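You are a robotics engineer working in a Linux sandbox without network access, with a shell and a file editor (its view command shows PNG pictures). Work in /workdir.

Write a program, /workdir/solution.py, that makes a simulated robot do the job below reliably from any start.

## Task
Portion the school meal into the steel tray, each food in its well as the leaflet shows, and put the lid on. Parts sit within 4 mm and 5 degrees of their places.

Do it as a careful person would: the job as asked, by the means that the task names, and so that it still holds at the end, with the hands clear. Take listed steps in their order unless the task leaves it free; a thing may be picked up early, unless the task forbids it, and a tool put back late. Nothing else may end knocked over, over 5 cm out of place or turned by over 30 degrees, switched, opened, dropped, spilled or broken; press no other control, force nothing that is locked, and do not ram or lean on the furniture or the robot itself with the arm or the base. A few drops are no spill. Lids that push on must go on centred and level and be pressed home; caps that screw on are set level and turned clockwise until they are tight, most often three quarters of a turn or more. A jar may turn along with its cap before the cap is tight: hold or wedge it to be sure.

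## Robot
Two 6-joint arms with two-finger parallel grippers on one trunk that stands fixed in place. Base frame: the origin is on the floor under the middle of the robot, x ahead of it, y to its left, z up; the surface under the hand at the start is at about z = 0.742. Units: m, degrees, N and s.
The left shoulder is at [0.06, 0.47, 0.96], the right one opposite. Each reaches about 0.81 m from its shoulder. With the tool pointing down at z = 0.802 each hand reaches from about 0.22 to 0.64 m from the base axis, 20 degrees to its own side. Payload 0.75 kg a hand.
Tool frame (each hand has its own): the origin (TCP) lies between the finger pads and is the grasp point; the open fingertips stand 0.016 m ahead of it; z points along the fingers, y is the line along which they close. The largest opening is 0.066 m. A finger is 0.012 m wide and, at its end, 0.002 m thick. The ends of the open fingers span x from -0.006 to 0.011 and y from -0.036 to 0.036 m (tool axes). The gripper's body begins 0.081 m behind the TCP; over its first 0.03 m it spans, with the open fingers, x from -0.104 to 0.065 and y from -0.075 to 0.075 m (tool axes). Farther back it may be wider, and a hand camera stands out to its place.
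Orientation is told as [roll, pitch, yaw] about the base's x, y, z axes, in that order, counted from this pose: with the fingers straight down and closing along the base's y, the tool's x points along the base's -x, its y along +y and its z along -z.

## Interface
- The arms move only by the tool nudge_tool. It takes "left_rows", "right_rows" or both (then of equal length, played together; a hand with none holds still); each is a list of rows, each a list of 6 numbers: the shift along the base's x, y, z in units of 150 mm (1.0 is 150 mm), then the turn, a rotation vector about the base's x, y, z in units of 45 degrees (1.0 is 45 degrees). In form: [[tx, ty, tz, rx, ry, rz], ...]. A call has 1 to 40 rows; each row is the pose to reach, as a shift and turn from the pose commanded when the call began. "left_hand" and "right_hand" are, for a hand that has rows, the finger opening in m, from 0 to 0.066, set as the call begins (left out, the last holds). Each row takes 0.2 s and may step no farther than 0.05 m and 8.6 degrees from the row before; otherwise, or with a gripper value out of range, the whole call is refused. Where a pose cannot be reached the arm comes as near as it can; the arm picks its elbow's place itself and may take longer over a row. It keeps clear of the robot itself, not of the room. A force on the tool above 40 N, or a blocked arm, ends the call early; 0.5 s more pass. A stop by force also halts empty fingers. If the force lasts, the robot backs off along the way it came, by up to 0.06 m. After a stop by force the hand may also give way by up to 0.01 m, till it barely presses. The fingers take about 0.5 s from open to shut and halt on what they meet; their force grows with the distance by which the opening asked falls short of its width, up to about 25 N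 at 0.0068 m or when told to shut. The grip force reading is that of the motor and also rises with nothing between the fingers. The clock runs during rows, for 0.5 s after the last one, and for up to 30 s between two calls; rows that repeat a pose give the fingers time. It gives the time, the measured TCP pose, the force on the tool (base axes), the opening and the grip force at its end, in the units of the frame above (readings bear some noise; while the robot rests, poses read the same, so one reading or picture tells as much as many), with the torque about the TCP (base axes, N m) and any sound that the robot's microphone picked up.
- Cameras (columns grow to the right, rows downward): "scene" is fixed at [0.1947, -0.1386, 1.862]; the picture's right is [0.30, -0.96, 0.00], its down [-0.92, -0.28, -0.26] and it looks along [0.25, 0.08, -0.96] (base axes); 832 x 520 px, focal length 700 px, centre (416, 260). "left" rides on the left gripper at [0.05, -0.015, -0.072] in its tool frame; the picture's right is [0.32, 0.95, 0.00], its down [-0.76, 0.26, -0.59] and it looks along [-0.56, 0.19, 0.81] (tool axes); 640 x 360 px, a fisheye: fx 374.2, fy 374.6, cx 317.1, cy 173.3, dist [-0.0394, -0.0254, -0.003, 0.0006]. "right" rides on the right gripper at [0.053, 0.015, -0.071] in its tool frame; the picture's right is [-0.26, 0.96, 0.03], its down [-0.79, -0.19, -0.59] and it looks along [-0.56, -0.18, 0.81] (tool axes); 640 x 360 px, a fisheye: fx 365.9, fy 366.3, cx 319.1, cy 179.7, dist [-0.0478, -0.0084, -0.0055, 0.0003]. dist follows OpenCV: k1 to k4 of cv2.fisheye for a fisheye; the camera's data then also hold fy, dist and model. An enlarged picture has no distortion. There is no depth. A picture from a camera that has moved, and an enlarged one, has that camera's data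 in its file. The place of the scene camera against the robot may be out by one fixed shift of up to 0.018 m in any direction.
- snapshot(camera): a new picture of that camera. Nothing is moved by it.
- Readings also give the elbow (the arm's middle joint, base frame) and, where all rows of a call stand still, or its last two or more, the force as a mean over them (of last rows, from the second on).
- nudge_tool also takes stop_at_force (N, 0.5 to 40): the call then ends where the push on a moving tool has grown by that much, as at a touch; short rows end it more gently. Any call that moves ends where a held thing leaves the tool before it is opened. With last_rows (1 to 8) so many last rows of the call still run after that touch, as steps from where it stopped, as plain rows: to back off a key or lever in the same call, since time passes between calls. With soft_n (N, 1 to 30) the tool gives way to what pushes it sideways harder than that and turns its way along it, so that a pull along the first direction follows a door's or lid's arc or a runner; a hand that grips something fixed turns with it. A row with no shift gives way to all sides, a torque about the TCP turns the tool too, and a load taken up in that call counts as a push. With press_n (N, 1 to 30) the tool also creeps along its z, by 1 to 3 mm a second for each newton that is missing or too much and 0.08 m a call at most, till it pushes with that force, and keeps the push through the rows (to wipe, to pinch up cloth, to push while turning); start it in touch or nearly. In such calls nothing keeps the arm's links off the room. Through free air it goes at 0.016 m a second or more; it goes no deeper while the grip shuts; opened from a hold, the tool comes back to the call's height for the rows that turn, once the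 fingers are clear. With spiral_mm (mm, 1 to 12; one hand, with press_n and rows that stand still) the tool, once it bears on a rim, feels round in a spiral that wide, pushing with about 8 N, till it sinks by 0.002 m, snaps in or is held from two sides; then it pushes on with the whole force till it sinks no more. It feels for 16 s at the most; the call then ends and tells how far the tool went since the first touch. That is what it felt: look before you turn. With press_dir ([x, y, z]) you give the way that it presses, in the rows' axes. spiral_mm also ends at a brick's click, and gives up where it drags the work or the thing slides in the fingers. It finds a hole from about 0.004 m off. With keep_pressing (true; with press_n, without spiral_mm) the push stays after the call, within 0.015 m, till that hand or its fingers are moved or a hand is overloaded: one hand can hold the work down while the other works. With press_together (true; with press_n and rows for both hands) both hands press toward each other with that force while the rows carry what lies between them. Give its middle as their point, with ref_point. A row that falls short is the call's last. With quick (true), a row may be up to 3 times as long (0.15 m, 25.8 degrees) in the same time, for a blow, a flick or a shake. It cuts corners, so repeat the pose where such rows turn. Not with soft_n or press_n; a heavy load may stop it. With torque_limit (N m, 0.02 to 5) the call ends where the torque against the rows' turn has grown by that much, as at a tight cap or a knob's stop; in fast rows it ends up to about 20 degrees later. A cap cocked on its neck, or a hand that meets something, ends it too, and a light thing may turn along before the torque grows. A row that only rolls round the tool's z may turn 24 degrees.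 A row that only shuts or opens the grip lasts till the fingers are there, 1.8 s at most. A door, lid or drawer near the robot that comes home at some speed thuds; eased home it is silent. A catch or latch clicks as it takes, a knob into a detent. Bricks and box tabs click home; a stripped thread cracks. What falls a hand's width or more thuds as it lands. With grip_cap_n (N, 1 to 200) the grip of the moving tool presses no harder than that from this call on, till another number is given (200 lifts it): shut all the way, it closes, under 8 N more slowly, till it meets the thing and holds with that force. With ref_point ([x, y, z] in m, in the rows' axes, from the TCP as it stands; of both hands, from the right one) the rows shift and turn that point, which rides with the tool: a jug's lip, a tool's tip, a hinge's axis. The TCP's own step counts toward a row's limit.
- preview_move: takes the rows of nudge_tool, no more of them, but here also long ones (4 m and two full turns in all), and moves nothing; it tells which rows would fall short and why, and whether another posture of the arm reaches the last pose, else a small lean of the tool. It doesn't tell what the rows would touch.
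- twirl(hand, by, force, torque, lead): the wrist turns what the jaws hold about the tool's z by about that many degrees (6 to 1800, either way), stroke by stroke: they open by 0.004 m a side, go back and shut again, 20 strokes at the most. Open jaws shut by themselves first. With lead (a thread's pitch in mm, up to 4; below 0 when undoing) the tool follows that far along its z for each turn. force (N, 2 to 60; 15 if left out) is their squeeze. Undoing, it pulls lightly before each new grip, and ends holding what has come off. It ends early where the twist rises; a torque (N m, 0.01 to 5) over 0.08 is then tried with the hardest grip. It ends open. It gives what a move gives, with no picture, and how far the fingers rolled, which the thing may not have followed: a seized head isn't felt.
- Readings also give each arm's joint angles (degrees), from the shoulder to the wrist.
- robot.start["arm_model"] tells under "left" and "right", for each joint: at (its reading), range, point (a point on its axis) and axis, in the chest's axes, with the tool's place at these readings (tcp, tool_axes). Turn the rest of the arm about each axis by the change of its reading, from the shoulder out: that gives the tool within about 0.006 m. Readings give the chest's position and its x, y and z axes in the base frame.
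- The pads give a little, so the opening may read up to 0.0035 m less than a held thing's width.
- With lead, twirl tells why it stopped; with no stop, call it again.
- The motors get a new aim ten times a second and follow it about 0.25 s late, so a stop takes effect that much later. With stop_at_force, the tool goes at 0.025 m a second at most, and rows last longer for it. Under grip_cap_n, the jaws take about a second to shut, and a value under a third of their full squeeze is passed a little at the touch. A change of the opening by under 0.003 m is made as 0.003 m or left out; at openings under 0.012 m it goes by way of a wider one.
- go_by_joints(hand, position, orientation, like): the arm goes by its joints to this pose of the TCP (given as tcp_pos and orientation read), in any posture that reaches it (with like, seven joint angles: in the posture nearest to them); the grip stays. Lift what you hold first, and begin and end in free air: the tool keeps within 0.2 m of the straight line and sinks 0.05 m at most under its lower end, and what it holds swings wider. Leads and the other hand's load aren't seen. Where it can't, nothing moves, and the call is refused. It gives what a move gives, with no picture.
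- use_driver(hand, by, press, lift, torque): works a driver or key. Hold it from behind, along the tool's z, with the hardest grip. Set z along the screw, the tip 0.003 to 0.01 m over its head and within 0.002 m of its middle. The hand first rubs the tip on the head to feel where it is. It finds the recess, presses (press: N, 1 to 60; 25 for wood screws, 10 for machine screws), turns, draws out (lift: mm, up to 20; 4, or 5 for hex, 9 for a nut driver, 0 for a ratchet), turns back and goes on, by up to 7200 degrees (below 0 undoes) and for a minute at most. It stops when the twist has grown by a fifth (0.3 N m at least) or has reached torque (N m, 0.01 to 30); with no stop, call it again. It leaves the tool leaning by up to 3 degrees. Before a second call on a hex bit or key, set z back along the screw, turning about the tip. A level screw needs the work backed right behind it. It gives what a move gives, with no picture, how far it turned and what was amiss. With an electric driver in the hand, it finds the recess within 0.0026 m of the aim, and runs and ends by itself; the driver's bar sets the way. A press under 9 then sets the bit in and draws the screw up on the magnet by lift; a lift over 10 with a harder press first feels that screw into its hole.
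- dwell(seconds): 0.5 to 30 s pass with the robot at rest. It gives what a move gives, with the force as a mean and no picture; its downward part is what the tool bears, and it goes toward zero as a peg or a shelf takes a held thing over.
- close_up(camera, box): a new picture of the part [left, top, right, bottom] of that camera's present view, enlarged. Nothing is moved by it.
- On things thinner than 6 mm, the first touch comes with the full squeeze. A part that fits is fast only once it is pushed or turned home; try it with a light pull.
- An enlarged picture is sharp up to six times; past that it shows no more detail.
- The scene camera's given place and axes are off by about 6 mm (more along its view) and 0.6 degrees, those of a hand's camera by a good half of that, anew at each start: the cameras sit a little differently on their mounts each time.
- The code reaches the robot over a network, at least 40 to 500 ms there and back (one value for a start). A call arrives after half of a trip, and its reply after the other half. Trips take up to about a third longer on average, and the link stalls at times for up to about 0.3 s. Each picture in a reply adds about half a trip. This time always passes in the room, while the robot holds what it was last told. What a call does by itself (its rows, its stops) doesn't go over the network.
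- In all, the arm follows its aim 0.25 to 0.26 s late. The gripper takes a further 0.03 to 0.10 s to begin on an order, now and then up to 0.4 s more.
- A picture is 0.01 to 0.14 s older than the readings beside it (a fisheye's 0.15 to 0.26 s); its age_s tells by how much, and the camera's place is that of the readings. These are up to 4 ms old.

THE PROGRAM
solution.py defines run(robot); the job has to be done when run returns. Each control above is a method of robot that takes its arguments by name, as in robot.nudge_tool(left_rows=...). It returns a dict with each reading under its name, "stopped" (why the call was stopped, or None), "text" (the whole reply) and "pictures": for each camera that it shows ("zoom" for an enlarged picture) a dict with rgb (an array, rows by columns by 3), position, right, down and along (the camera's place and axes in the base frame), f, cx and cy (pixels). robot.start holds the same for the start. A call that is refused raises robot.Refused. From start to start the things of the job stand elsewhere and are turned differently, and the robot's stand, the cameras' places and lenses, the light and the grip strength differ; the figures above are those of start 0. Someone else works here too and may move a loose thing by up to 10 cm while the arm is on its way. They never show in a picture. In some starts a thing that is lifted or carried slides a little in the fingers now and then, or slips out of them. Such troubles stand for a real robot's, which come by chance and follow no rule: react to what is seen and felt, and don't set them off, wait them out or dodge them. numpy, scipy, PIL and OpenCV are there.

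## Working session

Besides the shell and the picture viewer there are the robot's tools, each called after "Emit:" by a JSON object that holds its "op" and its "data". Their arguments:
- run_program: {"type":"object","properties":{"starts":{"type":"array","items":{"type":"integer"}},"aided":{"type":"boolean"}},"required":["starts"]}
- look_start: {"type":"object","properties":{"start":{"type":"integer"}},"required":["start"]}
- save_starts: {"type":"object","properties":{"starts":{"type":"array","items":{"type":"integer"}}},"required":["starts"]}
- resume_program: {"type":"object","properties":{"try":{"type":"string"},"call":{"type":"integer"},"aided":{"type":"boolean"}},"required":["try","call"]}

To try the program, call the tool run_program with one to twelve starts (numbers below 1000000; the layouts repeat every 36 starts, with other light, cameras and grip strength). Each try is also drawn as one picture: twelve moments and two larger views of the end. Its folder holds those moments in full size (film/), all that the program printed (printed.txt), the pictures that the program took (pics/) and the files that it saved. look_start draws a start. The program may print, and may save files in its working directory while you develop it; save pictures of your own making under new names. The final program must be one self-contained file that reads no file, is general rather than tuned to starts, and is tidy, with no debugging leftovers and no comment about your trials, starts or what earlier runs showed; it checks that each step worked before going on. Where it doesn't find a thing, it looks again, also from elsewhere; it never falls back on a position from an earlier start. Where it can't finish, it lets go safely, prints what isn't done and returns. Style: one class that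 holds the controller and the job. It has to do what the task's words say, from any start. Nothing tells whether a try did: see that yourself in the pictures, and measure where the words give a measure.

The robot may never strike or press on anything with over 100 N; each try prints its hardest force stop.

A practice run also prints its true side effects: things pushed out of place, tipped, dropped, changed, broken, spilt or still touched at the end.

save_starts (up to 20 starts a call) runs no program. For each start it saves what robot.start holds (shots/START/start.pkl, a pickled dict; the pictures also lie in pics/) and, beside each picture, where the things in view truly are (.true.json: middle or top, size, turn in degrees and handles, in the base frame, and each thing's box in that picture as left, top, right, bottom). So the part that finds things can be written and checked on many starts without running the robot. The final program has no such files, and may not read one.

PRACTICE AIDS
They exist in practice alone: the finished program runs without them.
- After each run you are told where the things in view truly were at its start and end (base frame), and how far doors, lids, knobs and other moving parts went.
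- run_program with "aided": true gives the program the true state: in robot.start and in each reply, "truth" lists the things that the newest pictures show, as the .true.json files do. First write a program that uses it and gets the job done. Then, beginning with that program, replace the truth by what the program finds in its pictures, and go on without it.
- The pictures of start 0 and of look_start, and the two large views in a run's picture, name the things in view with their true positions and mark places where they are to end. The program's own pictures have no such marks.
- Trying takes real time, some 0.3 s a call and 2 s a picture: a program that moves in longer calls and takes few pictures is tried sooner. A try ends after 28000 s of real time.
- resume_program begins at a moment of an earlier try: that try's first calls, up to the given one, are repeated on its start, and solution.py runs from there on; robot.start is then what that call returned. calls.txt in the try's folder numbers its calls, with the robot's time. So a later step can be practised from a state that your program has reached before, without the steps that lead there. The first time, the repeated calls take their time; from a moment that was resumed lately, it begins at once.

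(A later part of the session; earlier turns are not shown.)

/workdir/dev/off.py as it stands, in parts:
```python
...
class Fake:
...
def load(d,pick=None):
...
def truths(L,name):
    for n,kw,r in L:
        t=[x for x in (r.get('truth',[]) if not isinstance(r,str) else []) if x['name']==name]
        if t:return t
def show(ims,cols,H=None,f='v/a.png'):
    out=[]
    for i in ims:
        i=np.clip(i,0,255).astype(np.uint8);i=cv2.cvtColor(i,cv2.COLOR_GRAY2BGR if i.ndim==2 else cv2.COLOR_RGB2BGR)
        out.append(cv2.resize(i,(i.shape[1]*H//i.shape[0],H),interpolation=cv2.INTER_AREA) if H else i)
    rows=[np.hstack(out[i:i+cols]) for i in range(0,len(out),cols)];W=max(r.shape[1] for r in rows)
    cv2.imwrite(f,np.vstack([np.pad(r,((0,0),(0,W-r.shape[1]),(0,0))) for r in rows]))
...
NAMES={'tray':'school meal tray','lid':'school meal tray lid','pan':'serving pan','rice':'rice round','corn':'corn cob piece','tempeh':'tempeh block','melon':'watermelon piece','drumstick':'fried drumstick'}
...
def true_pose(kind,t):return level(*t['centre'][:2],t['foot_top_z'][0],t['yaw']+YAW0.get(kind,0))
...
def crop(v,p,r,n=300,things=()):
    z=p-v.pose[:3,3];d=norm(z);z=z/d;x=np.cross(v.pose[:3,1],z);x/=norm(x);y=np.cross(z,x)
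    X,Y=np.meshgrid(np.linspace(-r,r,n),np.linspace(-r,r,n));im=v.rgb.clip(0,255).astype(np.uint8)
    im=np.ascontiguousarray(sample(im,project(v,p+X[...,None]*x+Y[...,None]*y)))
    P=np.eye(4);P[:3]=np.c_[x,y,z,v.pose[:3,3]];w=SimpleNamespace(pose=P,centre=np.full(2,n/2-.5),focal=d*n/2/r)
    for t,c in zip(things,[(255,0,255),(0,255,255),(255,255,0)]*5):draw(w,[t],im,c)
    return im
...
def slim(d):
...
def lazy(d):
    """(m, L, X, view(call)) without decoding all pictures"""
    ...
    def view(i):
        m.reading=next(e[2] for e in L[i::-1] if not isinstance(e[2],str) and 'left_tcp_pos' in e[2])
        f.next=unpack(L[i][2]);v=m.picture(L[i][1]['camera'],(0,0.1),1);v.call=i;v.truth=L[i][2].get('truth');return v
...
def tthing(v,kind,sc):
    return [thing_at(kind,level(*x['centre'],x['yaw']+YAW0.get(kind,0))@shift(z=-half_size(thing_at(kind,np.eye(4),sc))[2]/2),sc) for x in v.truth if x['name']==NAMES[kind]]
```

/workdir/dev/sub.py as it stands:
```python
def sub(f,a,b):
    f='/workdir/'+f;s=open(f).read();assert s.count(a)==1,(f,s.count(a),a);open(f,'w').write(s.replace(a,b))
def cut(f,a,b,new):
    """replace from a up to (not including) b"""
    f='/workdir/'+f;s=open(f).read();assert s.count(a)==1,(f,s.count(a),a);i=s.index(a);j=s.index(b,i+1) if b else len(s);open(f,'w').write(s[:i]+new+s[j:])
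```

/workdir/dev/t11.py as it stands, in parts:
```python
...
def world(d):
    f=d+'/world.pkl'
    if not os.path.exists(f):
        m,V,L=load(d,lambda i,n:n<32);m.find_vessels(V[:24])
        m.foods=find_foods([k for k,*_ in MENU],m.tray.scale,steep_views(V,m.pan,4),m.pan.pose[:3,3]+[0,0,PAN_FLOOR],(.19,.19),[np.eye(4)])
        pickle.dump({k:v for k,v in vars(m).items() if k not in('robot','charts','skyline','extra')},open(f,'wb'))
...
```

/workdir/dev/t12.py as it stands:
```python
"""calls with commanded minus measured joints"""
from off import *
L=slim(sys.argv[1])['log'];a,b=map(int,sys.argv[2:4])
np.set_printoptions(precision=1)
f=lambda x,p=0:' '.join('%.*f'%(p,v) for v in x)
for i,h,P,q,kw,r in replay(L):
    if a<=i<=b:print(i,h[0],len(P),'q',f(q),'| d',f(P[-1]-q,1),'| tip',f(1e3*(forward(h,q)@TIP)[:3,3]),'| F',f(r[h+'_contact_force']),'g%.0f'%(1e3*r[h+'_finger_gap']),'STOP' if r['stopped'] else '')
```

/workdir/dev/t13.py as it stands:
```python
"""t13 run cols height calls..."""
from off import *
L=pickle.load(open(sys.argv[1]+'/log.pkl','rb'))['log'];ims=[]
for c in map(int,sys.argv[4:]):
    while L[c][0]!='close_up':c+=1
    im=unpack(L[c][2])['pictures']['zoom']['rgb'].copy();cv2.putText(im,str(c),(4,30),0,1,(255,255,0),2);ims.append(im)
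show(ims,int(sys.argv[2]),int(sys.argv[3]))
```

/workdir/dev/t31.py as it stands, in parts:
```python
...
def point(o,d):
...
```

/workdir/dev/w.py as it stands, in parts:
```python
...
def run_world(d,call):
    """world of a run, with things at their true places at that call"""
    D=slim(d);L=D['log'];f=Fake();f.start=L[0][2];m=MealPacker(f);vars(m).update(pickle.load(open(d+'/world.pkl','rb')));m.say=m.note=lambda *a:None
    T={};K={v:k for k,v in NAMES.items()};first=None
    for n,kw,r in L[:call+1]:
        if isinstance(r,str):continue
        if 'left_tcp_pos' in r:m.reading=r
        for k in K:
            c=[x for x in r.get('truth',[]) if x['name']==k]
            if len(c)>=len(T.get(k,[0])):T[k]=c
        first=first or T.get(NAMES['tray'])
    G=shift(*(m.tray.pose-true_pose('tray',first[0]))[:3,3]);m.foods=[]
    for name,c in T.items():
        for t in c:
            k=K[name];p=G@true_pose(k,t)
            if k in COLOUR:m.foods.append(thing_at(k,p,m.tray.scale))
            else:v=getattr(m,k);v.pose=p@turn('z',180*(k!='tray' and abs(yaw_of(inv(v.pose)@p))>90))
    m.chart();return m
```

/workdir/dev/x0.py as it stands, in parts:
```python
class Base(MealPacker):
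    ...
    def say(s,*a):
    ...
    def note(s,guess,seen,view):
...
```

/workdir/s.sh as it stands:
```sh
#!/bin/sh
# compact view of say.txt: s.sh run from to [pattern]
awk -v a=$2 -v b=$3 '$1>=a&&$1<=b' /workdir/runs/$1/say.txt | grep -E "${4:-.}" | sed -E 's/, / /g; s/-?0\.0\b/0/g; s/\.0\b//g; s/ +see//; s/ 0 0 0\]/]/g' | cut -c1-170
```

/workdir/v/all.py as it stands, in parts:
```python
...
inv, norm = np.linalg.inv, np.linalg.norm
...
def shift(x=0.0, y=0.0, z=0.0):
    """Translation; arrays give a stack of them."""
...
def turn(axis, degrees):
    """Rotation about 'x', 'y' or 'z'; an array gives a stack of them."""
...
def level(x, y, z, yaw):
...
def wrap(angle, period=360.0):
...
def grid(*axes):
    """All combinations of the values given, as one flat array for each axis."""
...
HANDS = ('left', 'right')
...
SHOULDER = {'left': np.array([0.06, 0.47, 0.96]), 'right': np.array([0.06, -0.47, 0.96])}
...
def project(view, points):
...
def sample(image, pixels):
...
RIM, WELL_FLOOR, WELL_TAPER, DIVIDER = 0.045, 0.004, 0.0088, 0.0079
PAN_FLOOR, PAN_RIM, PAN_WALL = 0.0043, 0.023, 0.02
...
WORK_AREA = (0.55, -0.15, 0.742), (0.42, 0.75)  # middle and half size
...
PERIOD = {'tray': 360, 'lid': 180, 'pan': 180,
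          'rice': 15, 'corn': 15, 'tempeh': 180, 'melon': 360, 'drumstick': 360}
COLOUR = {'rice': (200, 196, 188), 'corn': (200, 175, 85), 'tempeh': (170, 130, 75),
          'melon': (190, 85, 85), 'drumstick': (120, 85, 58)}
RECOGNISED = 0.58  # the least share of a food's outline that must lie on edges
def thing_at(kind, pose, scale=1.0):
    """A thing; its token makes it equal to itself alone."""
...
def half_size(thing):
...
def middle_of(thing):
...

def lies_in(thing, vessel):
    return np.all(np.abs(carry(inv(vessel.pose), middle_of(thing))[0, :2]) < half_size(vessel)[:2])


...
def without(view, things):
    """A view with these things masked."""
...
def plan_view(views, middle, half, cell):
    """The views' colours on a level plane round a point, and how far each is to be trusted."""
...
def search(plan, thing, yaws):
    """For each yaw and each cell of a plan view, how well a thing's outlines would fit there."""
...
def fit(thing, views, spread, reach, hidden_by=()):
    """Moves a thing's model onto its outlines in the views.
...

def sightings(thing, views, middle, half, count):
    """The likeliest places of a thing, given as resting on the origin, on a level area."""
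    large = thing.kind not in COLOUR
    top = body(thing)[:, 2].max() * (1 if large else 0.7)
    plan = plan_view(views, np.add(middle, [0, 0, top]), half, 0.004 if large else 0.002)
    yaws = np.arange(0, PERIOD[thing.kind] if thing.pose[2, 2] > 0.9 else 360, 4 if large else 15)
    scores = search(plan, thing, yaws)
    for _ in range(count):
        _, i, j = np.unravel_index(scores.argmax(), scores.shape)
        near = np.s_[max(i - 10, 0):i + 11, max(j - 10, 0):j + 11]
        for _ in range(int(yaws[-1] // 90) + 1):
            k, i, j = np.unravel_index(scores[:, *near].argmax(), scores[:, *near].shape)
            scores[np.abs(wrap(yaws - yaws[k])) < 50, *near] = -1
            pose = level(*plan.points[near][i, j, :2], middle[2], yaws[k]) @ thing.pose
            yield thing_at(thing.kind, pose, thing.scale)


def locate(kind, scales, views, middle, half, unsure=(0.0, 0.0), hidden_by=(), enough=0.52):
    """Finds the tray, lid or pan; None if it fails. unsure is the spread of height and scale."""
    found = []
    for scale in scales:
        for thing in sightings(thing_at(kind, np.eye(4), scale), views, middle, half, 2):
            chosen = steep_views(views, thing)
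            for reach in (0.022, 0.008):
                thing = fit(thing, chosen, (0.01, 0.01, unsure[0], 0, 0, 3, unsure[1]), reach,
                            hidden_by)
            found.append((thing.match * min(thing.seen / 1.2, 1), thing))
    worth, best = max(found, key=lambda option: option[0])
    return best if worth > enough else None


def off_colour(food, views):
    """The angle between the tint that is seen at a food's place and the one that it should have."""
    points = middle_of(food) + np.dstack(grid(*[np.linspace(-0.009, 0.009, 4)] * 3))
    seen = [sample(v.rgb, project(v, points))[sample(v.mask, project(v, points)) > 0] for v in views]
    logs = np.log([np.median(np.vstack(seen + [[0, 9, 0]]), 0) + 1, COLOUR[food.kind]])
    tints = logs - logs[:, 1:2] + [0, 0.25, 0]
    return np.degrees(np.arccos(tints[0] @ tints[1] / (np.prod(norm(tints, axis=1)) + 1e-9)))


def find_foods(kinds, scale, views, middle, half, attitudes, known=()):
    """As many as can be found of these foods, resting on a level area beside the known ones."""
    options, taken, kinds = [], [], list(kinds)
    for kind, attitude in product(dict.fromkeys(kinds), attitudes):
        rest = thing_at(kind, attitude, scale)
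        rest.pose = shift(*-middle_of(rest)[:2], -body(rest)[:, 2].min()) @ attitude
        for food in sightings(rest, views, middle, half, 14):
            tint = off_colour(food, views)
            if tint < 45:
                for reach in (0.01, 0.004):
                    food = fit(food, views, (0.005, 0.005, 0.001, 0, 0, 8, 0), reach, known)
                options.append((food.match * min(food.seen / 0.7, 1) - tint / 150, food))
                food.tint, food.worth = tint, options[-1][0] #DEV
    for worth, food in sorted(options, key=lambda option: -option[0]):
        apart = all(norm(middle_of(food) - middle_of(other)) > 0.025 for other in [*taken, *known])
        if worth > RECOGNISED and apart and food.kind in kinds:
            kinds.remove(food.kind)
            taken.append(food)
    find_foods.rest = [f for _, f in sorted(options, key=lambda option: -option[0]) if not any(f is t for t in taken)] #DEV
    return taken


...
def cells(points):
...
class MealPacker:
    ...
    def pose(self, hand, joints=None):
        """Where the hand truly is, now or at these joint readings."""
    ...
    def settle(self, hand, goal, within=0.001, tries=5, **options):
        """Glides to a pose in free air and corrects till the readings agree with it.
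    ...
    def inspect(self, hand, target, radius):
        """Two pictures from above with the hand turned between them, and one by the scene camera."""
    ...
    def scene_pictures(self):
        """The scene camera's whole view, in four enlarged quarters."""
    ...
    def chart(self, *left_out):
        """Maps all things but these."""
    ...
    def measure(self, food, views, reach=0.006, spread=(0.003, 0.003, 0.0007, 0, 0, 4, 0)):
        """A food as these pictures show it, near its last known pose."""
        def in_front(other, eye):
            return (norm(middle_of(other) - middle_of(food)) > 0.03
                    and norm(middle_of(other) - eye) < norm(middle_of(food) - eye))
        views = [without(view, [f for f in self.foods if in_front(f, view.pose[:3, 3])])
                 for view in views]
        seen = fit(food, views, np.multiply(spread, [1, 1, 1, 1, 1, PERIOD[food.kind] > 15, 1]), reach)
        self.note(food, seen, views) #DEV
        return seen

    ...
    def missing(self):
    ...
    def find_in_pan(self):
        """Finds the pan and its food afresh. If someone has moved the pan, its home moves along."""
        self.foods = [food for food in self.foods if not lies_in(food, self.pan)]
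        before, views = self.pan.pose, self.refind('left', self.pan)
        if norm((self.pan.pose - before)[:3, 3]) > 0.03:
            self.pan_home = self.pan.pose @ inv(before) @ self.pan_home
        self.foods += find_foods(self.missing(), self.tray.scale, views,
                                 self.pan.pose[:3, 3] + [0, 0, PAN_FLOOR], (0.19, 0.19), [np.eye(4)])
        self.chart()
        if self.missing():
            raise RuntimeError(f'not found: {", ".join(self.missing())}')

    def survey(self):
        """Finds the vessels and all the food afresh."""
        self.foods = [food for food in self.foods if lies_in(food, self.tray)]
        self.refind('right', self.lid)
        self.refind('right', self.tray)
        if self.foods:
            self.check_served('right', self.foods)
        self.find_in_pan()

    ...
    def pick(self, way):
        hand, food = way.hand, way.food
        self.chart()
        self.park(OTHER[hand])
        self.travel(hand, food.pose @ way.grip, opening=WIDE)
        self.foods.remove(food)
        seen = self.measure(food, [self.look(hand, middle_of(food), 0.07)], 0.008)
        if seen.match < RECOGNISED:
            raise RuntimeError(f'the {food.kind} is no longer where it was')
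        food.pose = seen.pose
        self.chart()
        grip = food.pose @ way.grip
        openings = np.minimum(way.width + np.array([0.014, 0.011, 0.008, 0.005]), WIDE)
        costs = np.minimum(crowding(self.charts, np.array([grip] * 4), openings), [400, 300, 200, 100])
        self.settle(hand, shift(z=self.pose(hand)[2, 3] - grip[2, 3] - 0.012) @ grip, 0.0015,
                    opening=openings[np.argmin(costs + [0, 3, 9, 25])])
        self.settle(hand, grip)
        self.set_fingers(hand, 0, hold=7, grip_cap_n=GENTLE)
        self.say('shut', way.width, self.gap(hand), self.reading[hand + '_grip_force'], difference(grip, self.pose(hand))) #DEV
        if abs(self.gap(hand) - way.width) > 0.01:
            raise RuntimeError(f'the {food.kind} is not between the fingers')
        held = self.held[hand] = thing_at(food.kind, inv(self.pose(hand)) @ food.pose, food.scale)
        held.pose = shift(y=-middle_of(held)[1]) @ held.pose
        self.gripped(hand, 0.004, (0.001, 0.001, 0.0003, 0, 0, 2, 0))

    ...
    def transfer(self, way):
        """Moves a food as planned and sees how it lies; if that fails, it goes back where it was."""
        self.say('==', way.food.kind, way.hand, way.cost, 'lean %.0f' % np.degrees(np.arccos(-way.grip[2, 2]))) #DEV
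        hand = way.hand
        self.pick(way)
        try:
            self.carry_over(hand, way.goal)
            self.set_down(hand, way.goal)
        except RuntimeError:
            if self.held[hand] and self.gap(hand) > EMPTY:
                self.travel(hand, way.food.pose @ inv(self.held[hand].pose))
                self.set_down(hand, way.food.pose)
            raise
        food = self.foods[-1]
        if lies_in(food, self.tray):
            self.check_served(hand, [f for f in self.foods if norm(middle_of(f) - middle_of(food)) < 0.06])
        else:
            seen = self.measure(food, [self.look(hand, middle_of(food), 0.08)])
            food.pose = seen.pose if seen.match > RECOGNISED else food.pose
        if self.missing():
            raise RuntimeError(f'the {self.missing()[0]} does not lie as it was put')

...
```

```bash
cd /workdir; for s in 109 110 111 114; do ./s.sh 031_start$s 0 999 "dropped|lost|slide" ; done; cd dev; python - <<'E'
from off import *
import re
ims=[];D=[]
for s in (109,110,111,114):
    d='runs/031_start%d'%s;m,L,X,view=lazy(d);W=pickle.load(open(d+'/world.pkl','rb'));sc=W['tray'].scale
    G=shift(*(W['tray'].pose-true_pose('tray',truths(L,NAMES['tray'])[0]))[:3,3])
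    for l in open(d+'/say.txt'):
        if ' dropped ' in l:
            c=int(l.split()[0]);k=l.split()[2];p=np.array(eval(re.search(r'\[.*\]',l)[0]))+G[:3,3];j=m.pics.index(c);V=[view(i) for i in m.pics[j-3:j+4]]
            ims.append(crop(V[4],p,.06,190));D.append(dict(run=s,kind=k,p=p,G=G,sc=sc,table=W['tray'].pose[2,3],gain=m.gain,V=V))
            for v in V:del v.rgb
pickle.dump(D,open('v/drops.pkl','wb'));show(ims,7)
E
```

```text
100 dropped rice 0.96 [0.522 -0.228 0.758] 0 0.0048 True False
149 dropped rice 0.84 [0.523 -0.229 0.758] 0 0.0048 True False
200 dropped rice 0.9231 [0.565 -0.217 0.758] 0 0.0048 True False
229 dropped corn 0 [0.413 0.033 0.758] 0 0.0058 False True
280 dropped drumstick 0.2308 [0.346 0.06 0.755] 180 0.0058 False True
84 slide tray right 9.889 [-83.7 -47.4 0 0 0 86.6] [0 0.0076 0.0279]
121 dropped rice 0.8182 [0.518 -0.09 0.767] 0 0.0044 True False
145 dropped rice 0.6452 [0.503 -0.061 0.77] 90 -0.0016 True False
153 slide pan left 2.0552 [-17.9 -17.9 0] [-0.1584 -0.0709 0.0106]
213 dropped rice 0.92 [0.506 -0.064 0.809] 0 0.0454 True False
264 dropped corn 0.5152 [0.471 -0.111 0.805] 0 0.0424 True False
82 slide tray right 1.8607 [-47.4 -27.2 0 0 0 15.8] [0 0.0076 0.0277]
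122 dropped rice 0.25 [0.422 0.003 0.767] 0 0.0052 False True
148 dropped rice 0 [0.462 0.016 0.767] 0 0.0052 False True
199 dropped rice 0.0476 [0.38 0.032 0.767] 0 0.0052 False True
225 dropped corn 0.9583 [0.531 -0.321 0.765] 0 0.0042 True False
277 dropped drumstick 0.5 [0.424 -0.094 0.766] 17 -0.0018 False False
337 dropped melon 0.9767 [0.609 -0.285 0.759] 0 0.0042 True False
366 dropped tempeh 0.8261 [0.376 -0.008 0.767] 32 0.0002 False True
394 dropped tempeh 0.5769 [0.494 -0.104 0.794] 0 0.0432 True False
84 slide tray right 3.7844 [-27.2 -37 0 0 0 42.8] [0 0.0077 0.0282]
123 dropped rice 0.5294 [0.518 -0.082 0.751] 0 0.0036 True False
180 dropped rice 0.2941 [0.437 -0.058 0.751] 90 -0.0044 False False
229 dropped rice 0.9091 [0.591 -0.14 0.751] 0 0.0036 True False
283 dropped corn 0.9714 [0.407 -0.22 0.75] 0 0.0036 True False
338 dropped drumstick 0.7692 [0.5 -0.067 0.783] 7 0.0356 True False
392 dropped melon 0.6977 [0.512 -0.19 0.753] 90 -0.0024 True False
447 dropped tempeh 0.303 [0.443 -0.023 0.765] 35 0.0186 False False
504 dropped tempeh 0.7143 [0.463 -0.129 0.761] 62 0.0016 True False
```

View /workdir/v/a.png

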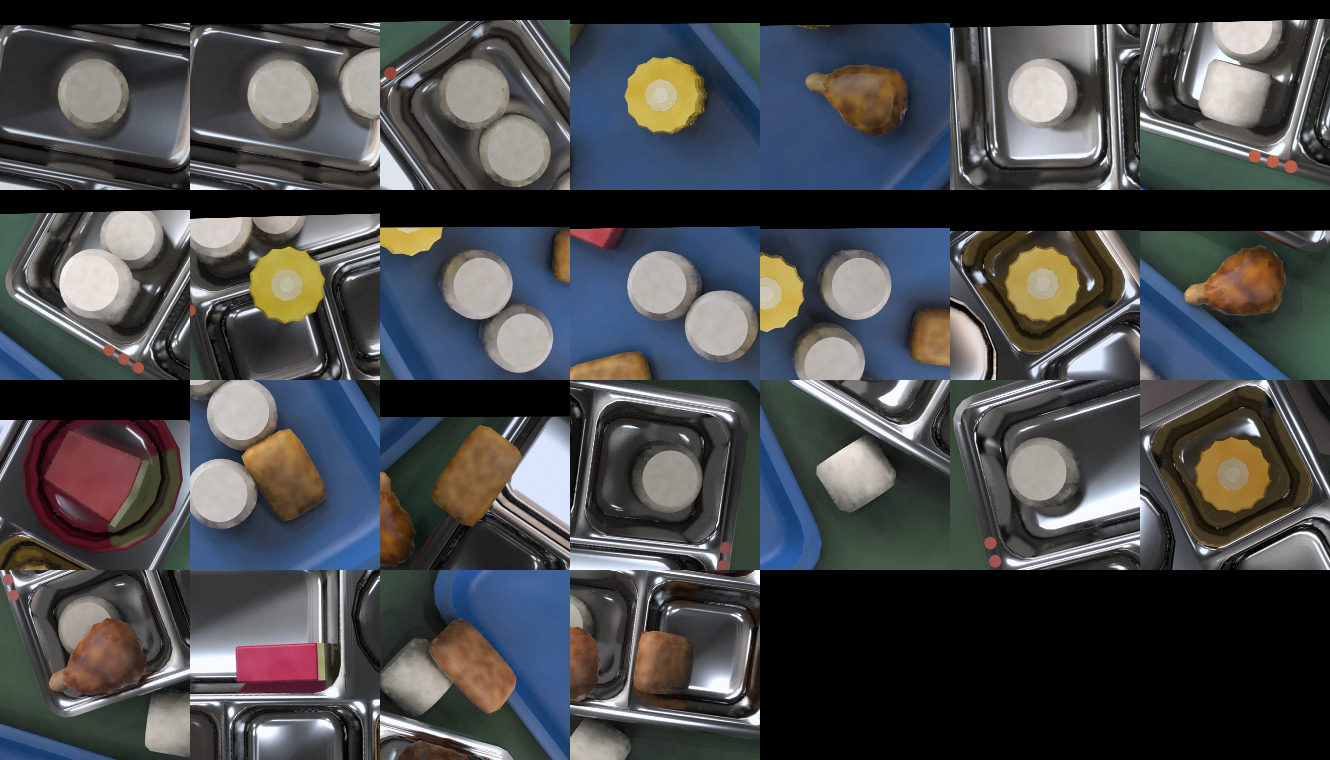

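```bash
cd /workdir; ./s.sh 031_start109 281 330; cd dev; cat > t66.py <<'E'
from off import *
D=pickle.load(open('v/drops.pkl','rb'))
def prep(d):
    for v in d['V']:v.rgb=(v.raw*d['gain'][v.camera]).astype(np.float32)
    T={}
    for v in d['V'][:4]:
        for k in COLOUR:
            for t in tthing(v,k,d['sc']):t.pose=d['G']@t.pose;T[tuple(t.pose[:3,3].round(4))]=t
    return [t for t in T.values() if norm(middle_of(t)-d['p'])>.005]
if __name__=='__main__':
  for d in D:
    known=prep(d);V=[without(v,known) for v in d['V'][:4]];t0=time.time()
    S=list(sightings(thing_at(d['kind'],np.eye(4),d['sc']),V,(*WORK_AREA[0][:2],d['table']+.015),WORK_AREA[1],30))
    S=[(s,off_colour(s,V)) for s in S[::(PERIOD[d['kind']]-1)//90+1]]
    r=[(i,round(c),sum(x[1]<max(c,25) for x in S[:i]),round(1e3*norm((middle_of(s)-d['p'])[:2]))) for i,(s,c) in enumerate(S) if norm((middle_of(s)-d['p'])[:2])<.025]
    print(d['kind'],r[:2],'%.1fs'%(time.time()-t0),end=' | ')
    for v in d['V']:del v.rgb
E
python t66.py
```

```text
288 == melon left 24.0814 lean 12
291 melon m1.00 s1.00 [-0.1 0.6 -1.4] err [1.8 -1.1 -0.8 0 0 -0.8]
298 shut 0.0417 0.04 3.7 [-0.1 -0.7 -1.3 -0.1 0 -0.1]
299 melon m0.99 s0.73 [1.6 0.7 0.3] err [0.2 -0.9 0.7 0 0 -0.8]
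302 pan m0.87 s0.97 [0.9 1.6 -3.1] err [1.3 -1.7 5.4 0 0 -0.6]
303 melon m1.00 s0.74 [0 0 -0.2 0.1 0 0.1] err [1.3 1.6 1.2 0 0 -0.9]
311 down [1.1 -1.6 2.2 -0.3 -0.3 0]
316 melon m0.39 s1.00 [-2.5 0.8 0.1 0 0 -3.7] err [1.3 5.6 15.3 35 0 3.1]
321 melon m0.52 s0.79 [-4.4 4.1 0.3 0 0 0.5] err [3.2 2.4 15 35 0 -1.2]
rice [(14, 3, np.int64(5), 4)] 0.2s | rice [(11, 3, np.int64(2), 4)] 0.2s | rice [(4, 7, np.int64(1), 2), (22, 7, np.int64(15), 24)] 0.2s | corn [(0, 7, 0, 3)] 0.1s | drumstick [(0, 5, 0, 6)] 0.5s | rice [(8, 6, np.int64(0), 4)] 0.1s | rice [(1, 5, np.int64(0), 2), (16, 12, np.int64(8), 24)] 0.1s | rice [(16, 7, np.int64(7), 14)] 0.1s | corn [(22, 12, np.int64(2), 8)] 0.1s | rice [(0, 7, 0, 4)] 0.1s | rice [(0, 7, 0, 3)] 0.1s | rice [(0, 6, 0, 4)] 0.1s | corn [] 0.1s | drumstick [(9, 11, np.int64(0), 13), (14, 7, np.int64(1), 18)] 0.4s | melon [] 0.4s | tempeh [(0, 13, 0, 0), (3, 6, np.int64(1), 23)] 0.2s | tempeh [(14, 62, np.int64(0), 24)] 0.3s | rice [(3, 3, np.int64(0), 2)] 0.1s | rice [(6, 3, np.int64(1), 4)] 0.1s | rice [(4, 4, np.int64(0), 1)] 0.1s | corn [] 0.1s | drumstick [] 0.5s | melon [] 0.5s | tempeh [(1, 20, np.int64(0), 4)] 0.3s | tempeh [] 0.2s | 
```

```bash
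cd /workdir/dev; cat > t67.py <<'E'
"""true pose of a food per call: t67 run kind a b"""
from off import *
L=slim(sys.argv[1])['log'];a,b=map(int,sys.argv[3:5]);last=None
for i,(n,kw,r) in enumerate(L):
    if a<=i<=b and not isinstance(r,str):
        s=[(np.round(np.array(x['centre'])*1e3).astype(int).tolist(),int(x['yaw']),x['tilt']) for x in r.get('truth',[]) if x['name']==NAMES[sys.argv[2]]]
        if s and s!=last:print(i,*s)
        last=s or last
E
python t67.py runs/031_start109 melon 306 318; python t12.py runs/031_start109 308 315; python t13.py runs/031_start109 3 400 303 316; cat > t68.py <<'E'
from t66 import *
def tint_angle(rgb,kind):
    logs=np.log(rgb+1);want=np.log(COLOUR[kind]);a,b=logs-logs[...,1:2]+[0,.25,0],want-want[1]+[0,.25,0]
    return np.degrees(np.arccos(a@b/(norm(a,axis=-1)*norm(b)+1e-6)))
for d in D:
    known=prep(d);V=[without(v,known) for v in d['V'][:4]]
    plan=plan_view(V,(*WORK_AREA[0][:2],d['table']+.035),WORK_AREA[1],.003)
    ev=sum(t*np.exp(-(tint_angle(rgb,d['kind'])/22)**2)*np.minimum(rgb[...,0]/COLOUR[d['kind']][0],1) for rgb,t in plan.layers)/(sum(t for _,t in plan.layers)+.01)
    near=np.zeros(ev.shape,bool)
    for k in('tray','pan'):
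        for v in V:
            for t in tthing(v,k,1):near|=norm(plan.points[...,:2]-t.pose[:2,3],axis=2)<.22
    sc=(ndimage.gaussian_filter(ev,3.5)-.6*ndimage.gaussian_filter(ev,10))*near
    I=np.argwhere((sc==ndimage.maximum_filter(sc,13))&(sc>.02));I=I[np.argsort(-sc[tuple(I.T)])];e=norm(plan.points[tuple(I.T)][:,:2]-d['p'][:2],axis=1)
    print(d['kind'],[(int(i),round(1e3*e[i]),round(float(sc[tuple(I[i])]),2)) for i in np.flatnonzero(e<.04)[:1]],end=' | ')
    for v in d['V']:del v.rgb
E
cp ../v/a.png ../v/b.png; python t68.py
```

```text
306 ([308, 84, 767], -148, 35)
307 ([309, 81, 767], -147, 36)
309 ([309, 82, 766], -148, 35)
310 ([309, 83, 766], -148, 34)
311 ([308, 83, 766], -148, 34)
312 ([309, 84, 766], -148, 34)
313 ([309, 84, 766], -148, 35)
308 l 4 q 56 33 103 4 31 -1 | d -0.1 -0.5 -0.2 0.1 0.1 -0.2 | tip 314 78 753 | F 1 -1 3 g40 
309 l 4 q 56 33 103 4 31 -2 | d -0.1 -0.4 -0.2 0.0 0.0 -0.1 | tip 314 79 753 | F 0 -1 4 g40 
310 l 4 q 56 33 103 4 31 -2 | d 0.0 -0.3 -0.3 -0.2 0.1 0.4 | tip 313 80 752 | F -1 1 5 g39 
311 l 4 q 56 33 103 4 31 -2 | d -0.0 -0.5 -0.3 -0.0 0.2 0.1 | tip 313 80 751 | F -1 2 3 g39 
312 l 2 q 56 33 103 4 31 -1 | d -0.0 -0.5 -0.3 0.0 0.0 -0.2 | tip 313 81 751 | F 1 0 2 g42 
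313 l 2 q 56 33 103 3 31 -1 | d 0.0 -0.4 -0.3 0.4 0.1 -0.3 | tip 314 81 751 | F 0 2 2 g46 
314 l 8 q 56 27 103 3 39 -1 | d -0.0 -0.9 -0.8 -0.1 0.1 -0.0 | tip 310 84 800 | F -0 0 0 g46 
315 l 3 q 56 27 103 3 39 -1 | d -0.0 -0.9 -0.8 -0.1 -0.1 -0.2 | tip 309 84 800 | F -0 1 -1 g66 
rice [(1, 7, 0.43)] | rice [(0, 7, 0.45)] | rice [(4, 3, 0.4)] | corn [(0, 22, 0.4)] | drumstick [] | rice [(0, 1, 0.57)] | rice [(0, 3, 0.58)] | rice [(5, 29, 0.25)] | corn [(0, 5, 0.51)] | rice [] | rice [] | rice [] | corn [(0, 12, 0.16)] | drumstick [(0, 12, 0.53)] | melon [(0, 6, 0.19)] | tempeh [] | tempeh [(0, 2, 0.5)] | rice [(0, 3, 0.58)] | rice [(0, 3, 0.58)] | rice [(0, 2, 0.52)] | corn [(0, 7, 0.32)] | drumstick [(0, 18, 0.23)] | melon [(0, 7, 0.23)] | tempeh [(0, 6, 0.25)] | tempeh [(0, 10, 0.17)] | 
```

View /workdir/v/b.png

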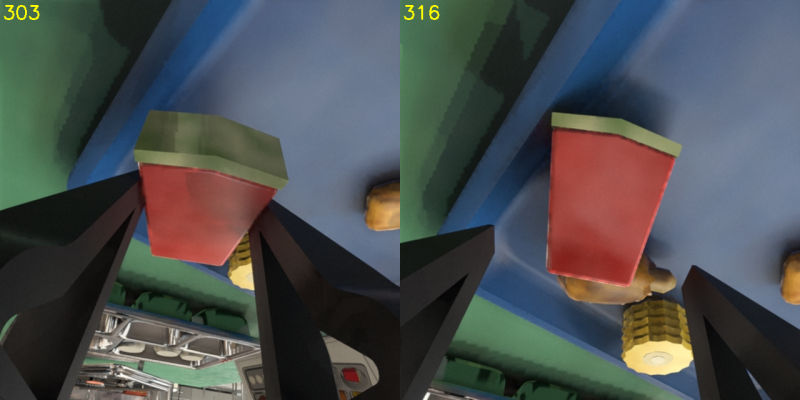

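```bash
cd /workdir/dev; cat > e_.py <<'E'
from sub import *
B,C,D,E,F,G,H=['src/'+f+'.py' for f in 'b_things c_plan d_class e_job f_slide g_lid h_run'.split()]
cut(B,"def off_colour","def find_foods",'''def tint_angle(rgb, kind):
    """The angle between the tint of these colours and that of a kind of food."""
    seen, wanted = (np.log((c + 1.0) / (c[..., 1:2] + 1)) + [0, 0.25, 0] for c in (rgb, np.array(COLOUR[kind])))
    return np.degrees(np.arccos(seen @ wanted / (norm(seen, axis=-1) * norm(wanted) + 1e-6)))


def off_colour(food, views):
    """How far the tint that is seen at a food's place is from the one that it should have."""
    points = middle_of(food) + np.dstack(grid(*[np.linspace(-0.009, 0.009, 4)] * 3))
    seen = [sample(v.rgb, project(v, points))[sample(v.mask, project(v, points)) > 0] for v in views]
    return tint_angle(np.median(np.vstack(seen + [[0, 9, 0]]), 0), food.kind)


def patches(kind, views, middle, half, heights=(0,)):
    """Points round a middle at which the views show a patch of a food's colour, clearest first."""
    points, scores = [], []
    for height in heights:
        plan = plan_view(views, np.add(middle, [0, 0, height]), half, 0.003)
        alike = sum(trust * np.exp(-(tint_angle(rgb, kind) / 22) ** 2) * np.minimum(rgb[..., 0] / COLOUR[kind][0], 1)
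                    for rgb, trust in plan.layers) / (sum(trust for _, trust in plan.layers) + 0.01)
        scores.append(ndimage.gaussian_filter(alike, 3.5) - 0.6 * ndimage.gaussian_filter(alike, 10))
        points.append(plan.points)
    scores = np.array(scores)
    peaks = (scores == ndimage.maximum_filter(scores, 13)) & (scores > 0.05)
    return np.array(points)[peaks][np.argsort(-scores[peaks])]


def tumbled(kind, scale, views, point):
    """The best fit of a food that lies in any attitude near a point."""
    options = []
    tilts = [(0, 0), *product((45, 90), range(0, 360, 45))]
    for (tilt, toward), yaw in product(tilts, range(0, PERIOD[kind], 45)):
        food = thing_at(kind, turn('z', toward) @ turn('y', tilt) @ turn('z', yaw), scale)
        food.pose = shift(*point - middle_of(food)) @ food.pose
        options.append((food, np.array([0.006, 0.006, 0.008, 12 * (tilt > 0), 12 * (tilt > 0), 12, 0])))
    for reach, keep in ((0.016, 20), (0.012, 8), (0.007, 4), (0.004, 1)):
        options = [(fit(food, views, spread, reach), spread) for food, spread in options]
        options = sorted(options, key=lambda option: 0.004 * option[1][3] - option[0].match)[:keep]
    return options[0][0]


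''')
E
python e_.py; cat > t69.py <<'E'
from t66 import *
ims=[]
for d in D:
    known=prep(d);t0=time.time();V=[without(v,[k for k in known if norm(middle_of(k)-d['p'])>.052]) for v in d['V'][4:]]
    P=patches(d['kind'],[without(v,known) for v in V],(*d['p'][:2]+[.008,-.006],d['table']+.035),(.04,.04),np.arange(-.025,.04,.008))
    f=tumbled(d['kind'],d['sc'],V,P[0]);tt=min([x for x in V[0].truth if x['name']==NAMES[d['kind']]],key=lambda x:norm(x['centre']-d['p']))
    print(d['kind'][:4],np.round(1e3*(P[0]-d['p'])).astype(int),np.round(1e3*(middle_of(f)-d['p'])).astype(int),'tilt %.0f/%.0f m%.2f c%.0f %.0fs'%(np.degrees(np.arccos(min(f.pose[2,2],1))),tt['tilt'],f.match,off_colour(f,V),time.time()-t0))
    ims.append(crop(V[0],d['p'],.05,190,[f]))
    for v in d['V']:del v.rgb
show(ims,7)
E
python t69.py
```

```text
rice [ 5  0 -4] [1 0 0] tilt 0/0 m0.78 c2 2s
rice [ 5  0 -4] [1 0 0] tilt 0/0 m0.78 c2 2s
rice [5 0 4] [ 1  0 -1] tilt 0/0 m0.71 c4 2s
corn [-4 -9  4] [-3 -3  6] tilt 0/0 m0.94 c23 2s
drum [-4 -3 -9] [-2 -3  0] tilt 43/180 m0.82 c12 6s
rice [  5   3 -10] [ 1 -1 -1] tilt 6/0 m0.88 c5 2s
rice [  5   3 -13] [ 0  1 -3] tilt 83/90 m0.81 c5 2s
rice [ 17  33 -52] [  6  20 -40] tilt 82/0 m0.65 c5 2s
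corn [ 2 -9 -8] [ 0 -1  0] tilt 0/0 m0.91 c19 3s
rice [  5   3 -12] [-1  0  0] tilt 0/0 m0.81 c5 2s
rice [  5   3 -12] [0 0 0] tilt 0/0 m0.83 c6 2s
rice [  5   3 -12] [-1 -1  2] tilt 0/0 m0.86 c6 2s
corn [ 5  6 38] [3 4 7] tilt 19/0 m0.80 c17 2s
drum [ -1  -3 -11] [-1  0  3] tilt 27/17 m0.94 c9 6s
melo [ 2 -3 -4] [0 0 2] tilt 0/0 m0.95 c8 11s
temp [11  0  4] [-1 -1  0] tilt 30/32 m0.97 c9 4s
temp [ 2  0 -7] [1 0 2] tilt 0/0 m0.99 c7 4s
rice [ 5  0 -3] [ 1 -1 -1] tilt 0/0 m0.91 c4 2s
rice [  2   0 -11] [ 0 -1 -1] tilt 92/90 m0.85 c3 2s
rice [  8   0 -11] [ 1 -1  0] tilt 0/0 m0.90 c1 2s
corn [ 8 -3 46] [ 3 -5  0] tilt 19/0 m0.79 c27 3s
drum [ 14  21 -43] [ 0 -1  1] tilt 0/7 m0.89 c20 7s
melo [8 6 3] [  3   4 -11] tilt 88/90 m0.88 c22 11s
temp [ 8  3 -1] [ 1  0 -2] tilt 29/35 m1.00 c18 4s
temp [ 11   0 -21] [2 1 2] tilt 57/62 m0.85 c21 3s
```

View /workdir/v/a.png

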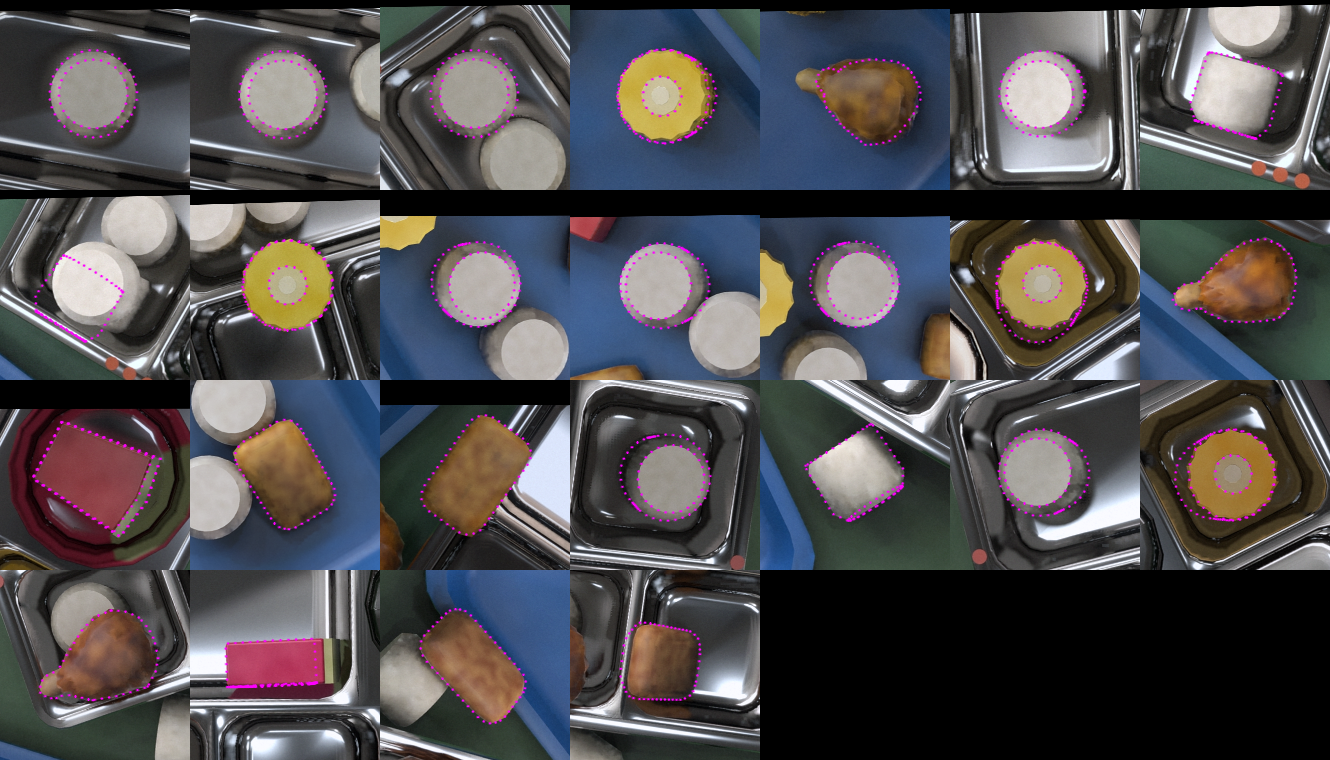

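```bash
cd /workdir/dev; cat > e_.py <<'E'
from sub import *
B,C,D,E,F,G,H=['src/'+f+'.py' for f in 'b_things c_plan d_class e_job f_slide g_lid h_run'.split()]
cut(B,"def tumbled","",'''def tumbled(kind, scale, views, point, table):
    """The best fit of a food that lies in any attitude near a point; upright ones are favoured."""
    options = []
    for foot, yaw in product((WELL_FLOOR, PAN_RIM, RIM), range(0, PERIOD[kind], 24)):
        options.append((thing_at(kind, level(*point[:2], table + foot, yaw), scale), 0))
    for tilt, toward, yaw in product((45, 90), range(0, 360, 45), range(0, PERIOD[kind], 45)):
        food = thing_at(kind, turn('z', toward) @ turn('y', tilt) @ turn('z', yaw), scale)
        food.pose = shift(*point - middle_of(food)) @ food.pose
        options.append((food, 12))
    for reach, keep in ((0.016, 30), (0.012, 12), (0.007, 5), (0.004, 1)):
        options = [(fit(food, views, (0.006, 0.006, 0.006, tilt, tilt, 12, 0), reach), tilt)
                   for food, tilt in options]
        options = sorted(options, key=lambda option: option[1] / 200 - option[0].match)[:keep]
    return options[0][0]


def find_foods(kinds, scale, views, middle, half):
    """As many as can be found of these foods, standing on a level area."""
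    options, taken, kinds = [], [], list(kinds)
    for kind in dict.fromkeys(kinds):
        for food in sightings(kind, scale, views, middle, half, 14):
            tint = off_colour(food, views)
            if tint < 45:
                for reach in (0.01, 0.004):
                    food = fit(food, views, (0.005, 0.005, 0.001, 0, 0, 8, 0), reach)
                options.append((food.match * min(food.seen / 0.7, 1) - tint / 150, food))
    for worth, food in sorted(options, key=lambda option: -option[0]):
        if worth > RECOGNISED and food.kind in kinds and all(distance(food, t) > 0.025 for t in taken):
            kinds.remove(food.kind)
            taken.append(food)
    return taken
''')
cut(B,"def sightings","def locate",'''def sightings(kind, scale, views, middle, half, count):
    """The likeliest places of a thing on a level area, each with a few of its likeliest yaws."""
    thing, large = thing_at(kind, np.eye(4), scale), kind not in COLOUR
    top = half_size(thing)[2] * (1 if large else 0.7)
    plan = plan_view(views, np.add(middle, [0, 0, top]), half, 0.004 if large else 0.002)
    yaws = np.arange(0, PERIOD[kind], 4 if large else 15)
    scores = search(plan, thing, yaws)
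    for _ in range(count):
        _, i, j = np.unravel_index(scores.argmax(), scores.shape)
        near = np.s_[:, max(i - 10, 0):i + 11, max(j - 10, 0):j + 11]
        for _ in range(int(yaws[-1] // 90) + 1):
            k, i, j = np.unravel_index(scores[near].argmax(), scores[near].shape)
            scores[near][np.abs(wrap(yaws - yaws[k])) < 50] = -1
            yield thing_at(kind, level(*plan.points[near[1:]][i, j, :2], middle[2], yaws[k]), scale)


''')
sub(B,"sightings(thing_at(kind, np.eye(4), scale), views, middle, half, 2)","sightings(kind, scale, views, middle, half, 2)")
sub(B,"def lies_in(",'''def distance(thing, other):
    return norm(middle_of(thing) - middle_of(other))


def lies_in(''')
sub(E,"(norm(middle_of(other) - middle_of(food)) > 0.03\n                    and norm(middle_of(other) - eye) < norm(middle_of(food) - eye))","distance(other, food) > 0.03 and norm(middle_of(other) - eye) < norm(middle_of(food) - eye)")
sub(E,"norm(middle_of(f) - middle_of(food)) < 0.06","distance(f, food) < 0.06")
sub(E,"""        seen = fit(food, views, np.multiply(spread, [1, 1, 1, 1, 1, PERIOD[food.kind] > 15, 1]), reach)""","""        turns = PERIOD[food.kind] > 15 or food.pose[2, 2] < 0.9
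        seen = fit(food, views, np.multiply(spread, [1, 1, 1, 1, 1, turns, 1]), reach)""")
cut(E,"        self.foods += find_foods(","    def survey",'''        found = find_foods(self.missing(), self.tray.scale, views,
                           self.pan.pose[:3, 3] + [0, 0, PAN_FLOOR], (0.19, 0.19))
        self.foods += [food for food in found if lies_in(food, self.pan) and food.match > 0.7]
        self.say('found', *['%s %.2f' % (f.kind[:4], f.match) for f in found]) #DEV
        self.chart()
        for kind in self.missing():
            self.foods.append(self.find_stray(kind))
            self.chart()

    def find_stray(self, kind):
        """Looks all over the table for a food that has fallen or been moved, however it lies."""
        table = self.tray.pose[2, 3]
        views = [without(view, self.foods + [self.lid]) for view in self.scene_pictures()]
        spots = patches(kind, views, (*WORK_AREA[0][:2], table + 0.035), WORK_AREA[1])
        spots = [spot for spot in spots if self.table_top[cells(spot)] and self.ground[cells(spot)] == self.ground.min()]
        for spot in spots[:7]:
            hand = min(HANDS, key=lambda hand: norm(spot - SHOULDER[hand]))
            views = [without(view, self.foods) for view in self.inspect(hand, spot, 0.09)]
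            for point in patches(kind, views, spot, (0.04, 0.04), np.arange(-0.02, 0.03, 0.008))[:2]:
                food = tumbled(kind, self.tray.scale, views, point, table)
                self.note(food, food, views) #DEV
                self.say('stray', spot, 'tilt', np.degrees(np.arccos(min(food.pose[2, 2], 1))), off_colour(food, views)) #DEV
                if food.match > 0.66 and food.seen > 1.5 and off_colour(food, views) < 35:
                    return food
        raise RuntimeError(f'the {kind} was not found')

''')
sub(E,"""        self.settle(hand, shift(z=self.pose(hand)[2, 3] - grip[2, 3] - 0.012) @ grip, 0.0015,
                    opening=openings[np.argmin(costs + [0, 3, 9, 25])])
""","""        across = food.pose[:3, :2] @ way.grip[:2, 1]
        self.settle(hand, shift(*-0.04 * across[2] * across[:2], self.pose(hand)[2, 3] - grip[2, 3] - 0.012) @ grip,
                    0.0015, opening=openings[np.argmin(costs + [0, 3, 9, 25])])
""")
sub('dev/t69.py',"V,P[0])","V,P[0],d['table'])")
sub('dev/t69.py',"np.arange(-.025,.04,.008)","np.arange(-.02,.03,.008)")
E
python e_.py; grep -n "distance" ../src/*.py | grep -v "distance(" | cut -c1-140; python t69.py | grep -v "^rice.*0/0"
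```

```text
../src/a_head.py:147:    """Corners of one finger's cross sections at these distances from its tip."""
../src/d_class.py:254:    def viewpoint(self, hand, target, distance, unlike=None):
../src/d_class.py:258:        poses = (level(*target, bearing) @ turn('y', -slant) @ level(0, 0, distance, yaw)
../src/d_class.py:271:    def overlook(self, hand, target, radius, distance=0.36, unlike=None):
../src/d_class.py:273:        self.travel(hand, self.pose(hand, self.viewpoint(hand, target, distance, unlike)), margin=0.04)
../src/d_class.py:352:            distance = 1 - found[i][1] @ found[j][1].T
../src/d_class.py:353:            nearest = distance.argmin(1)
../src/d_class.py:354:            best, second = np.partition(distance, 1, axis=1)[:, :2].T
../src/d_class.py:355:            good = (distance.argmin(0)[nearest] == np.arange(len(best))) & (best < 0.64 * second)
corn [-4 -9  1] [-3 -3  6] tilt 0/0 m0.94 c24 3s
drum [-4 -3 -4] [-2 -3  0] tilt 43/180 m0.80 c11 9s
rice [ 5  3 -8] [ 0  1 -3] tilt 83/90 m0.81 c5 2s
rice [ 17  33 -47] [ 27  31 -36] tilt 81/0 m0.66 c5 2s
corn [ 2 -9 -3] [ 0 -1  0] tilt 0/0 m0.90 c19 3s
corn [ 5  6 35] [ 2 -1 -1] tilt 0/0 m0.93 c23 3s
drum [-1 -3 -6] [-1  0  2] tilt 0/17 m0.90 c10 8s
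melo [ 2 -3  1] [0 0 2] tilt 0/0 m0.96 c8 15s
temp [11  0  1] [-1 -1  0] tilt 31/32 m0.97 c9 5s
temp [  2   0 -10] [1 0 2] tilt 0/0 m0.99 c7 5s
rice [ 2  0 -6] [ 0 -1 -1] tilt 92/90 m0.85 c4 3s
corn [ 8 -3 43] [ 1 -1 -6] tilt 0/0 m0.97 c29 3s
drum [ 14  21 -38] [ 0 -1  1] tilt 0/7 m0.91 c21 9s
melo [8 6 0] [  3   4 -11] tilt 88/90 m0.88 c22 16s
temp [ 11   6 -20] [ 1  0 -2] tilt 29/35 m1.00 c17 5s
temp [ 11   0 -16] [3 3 3] tilt 48/62 m0.79 c18 5s
```

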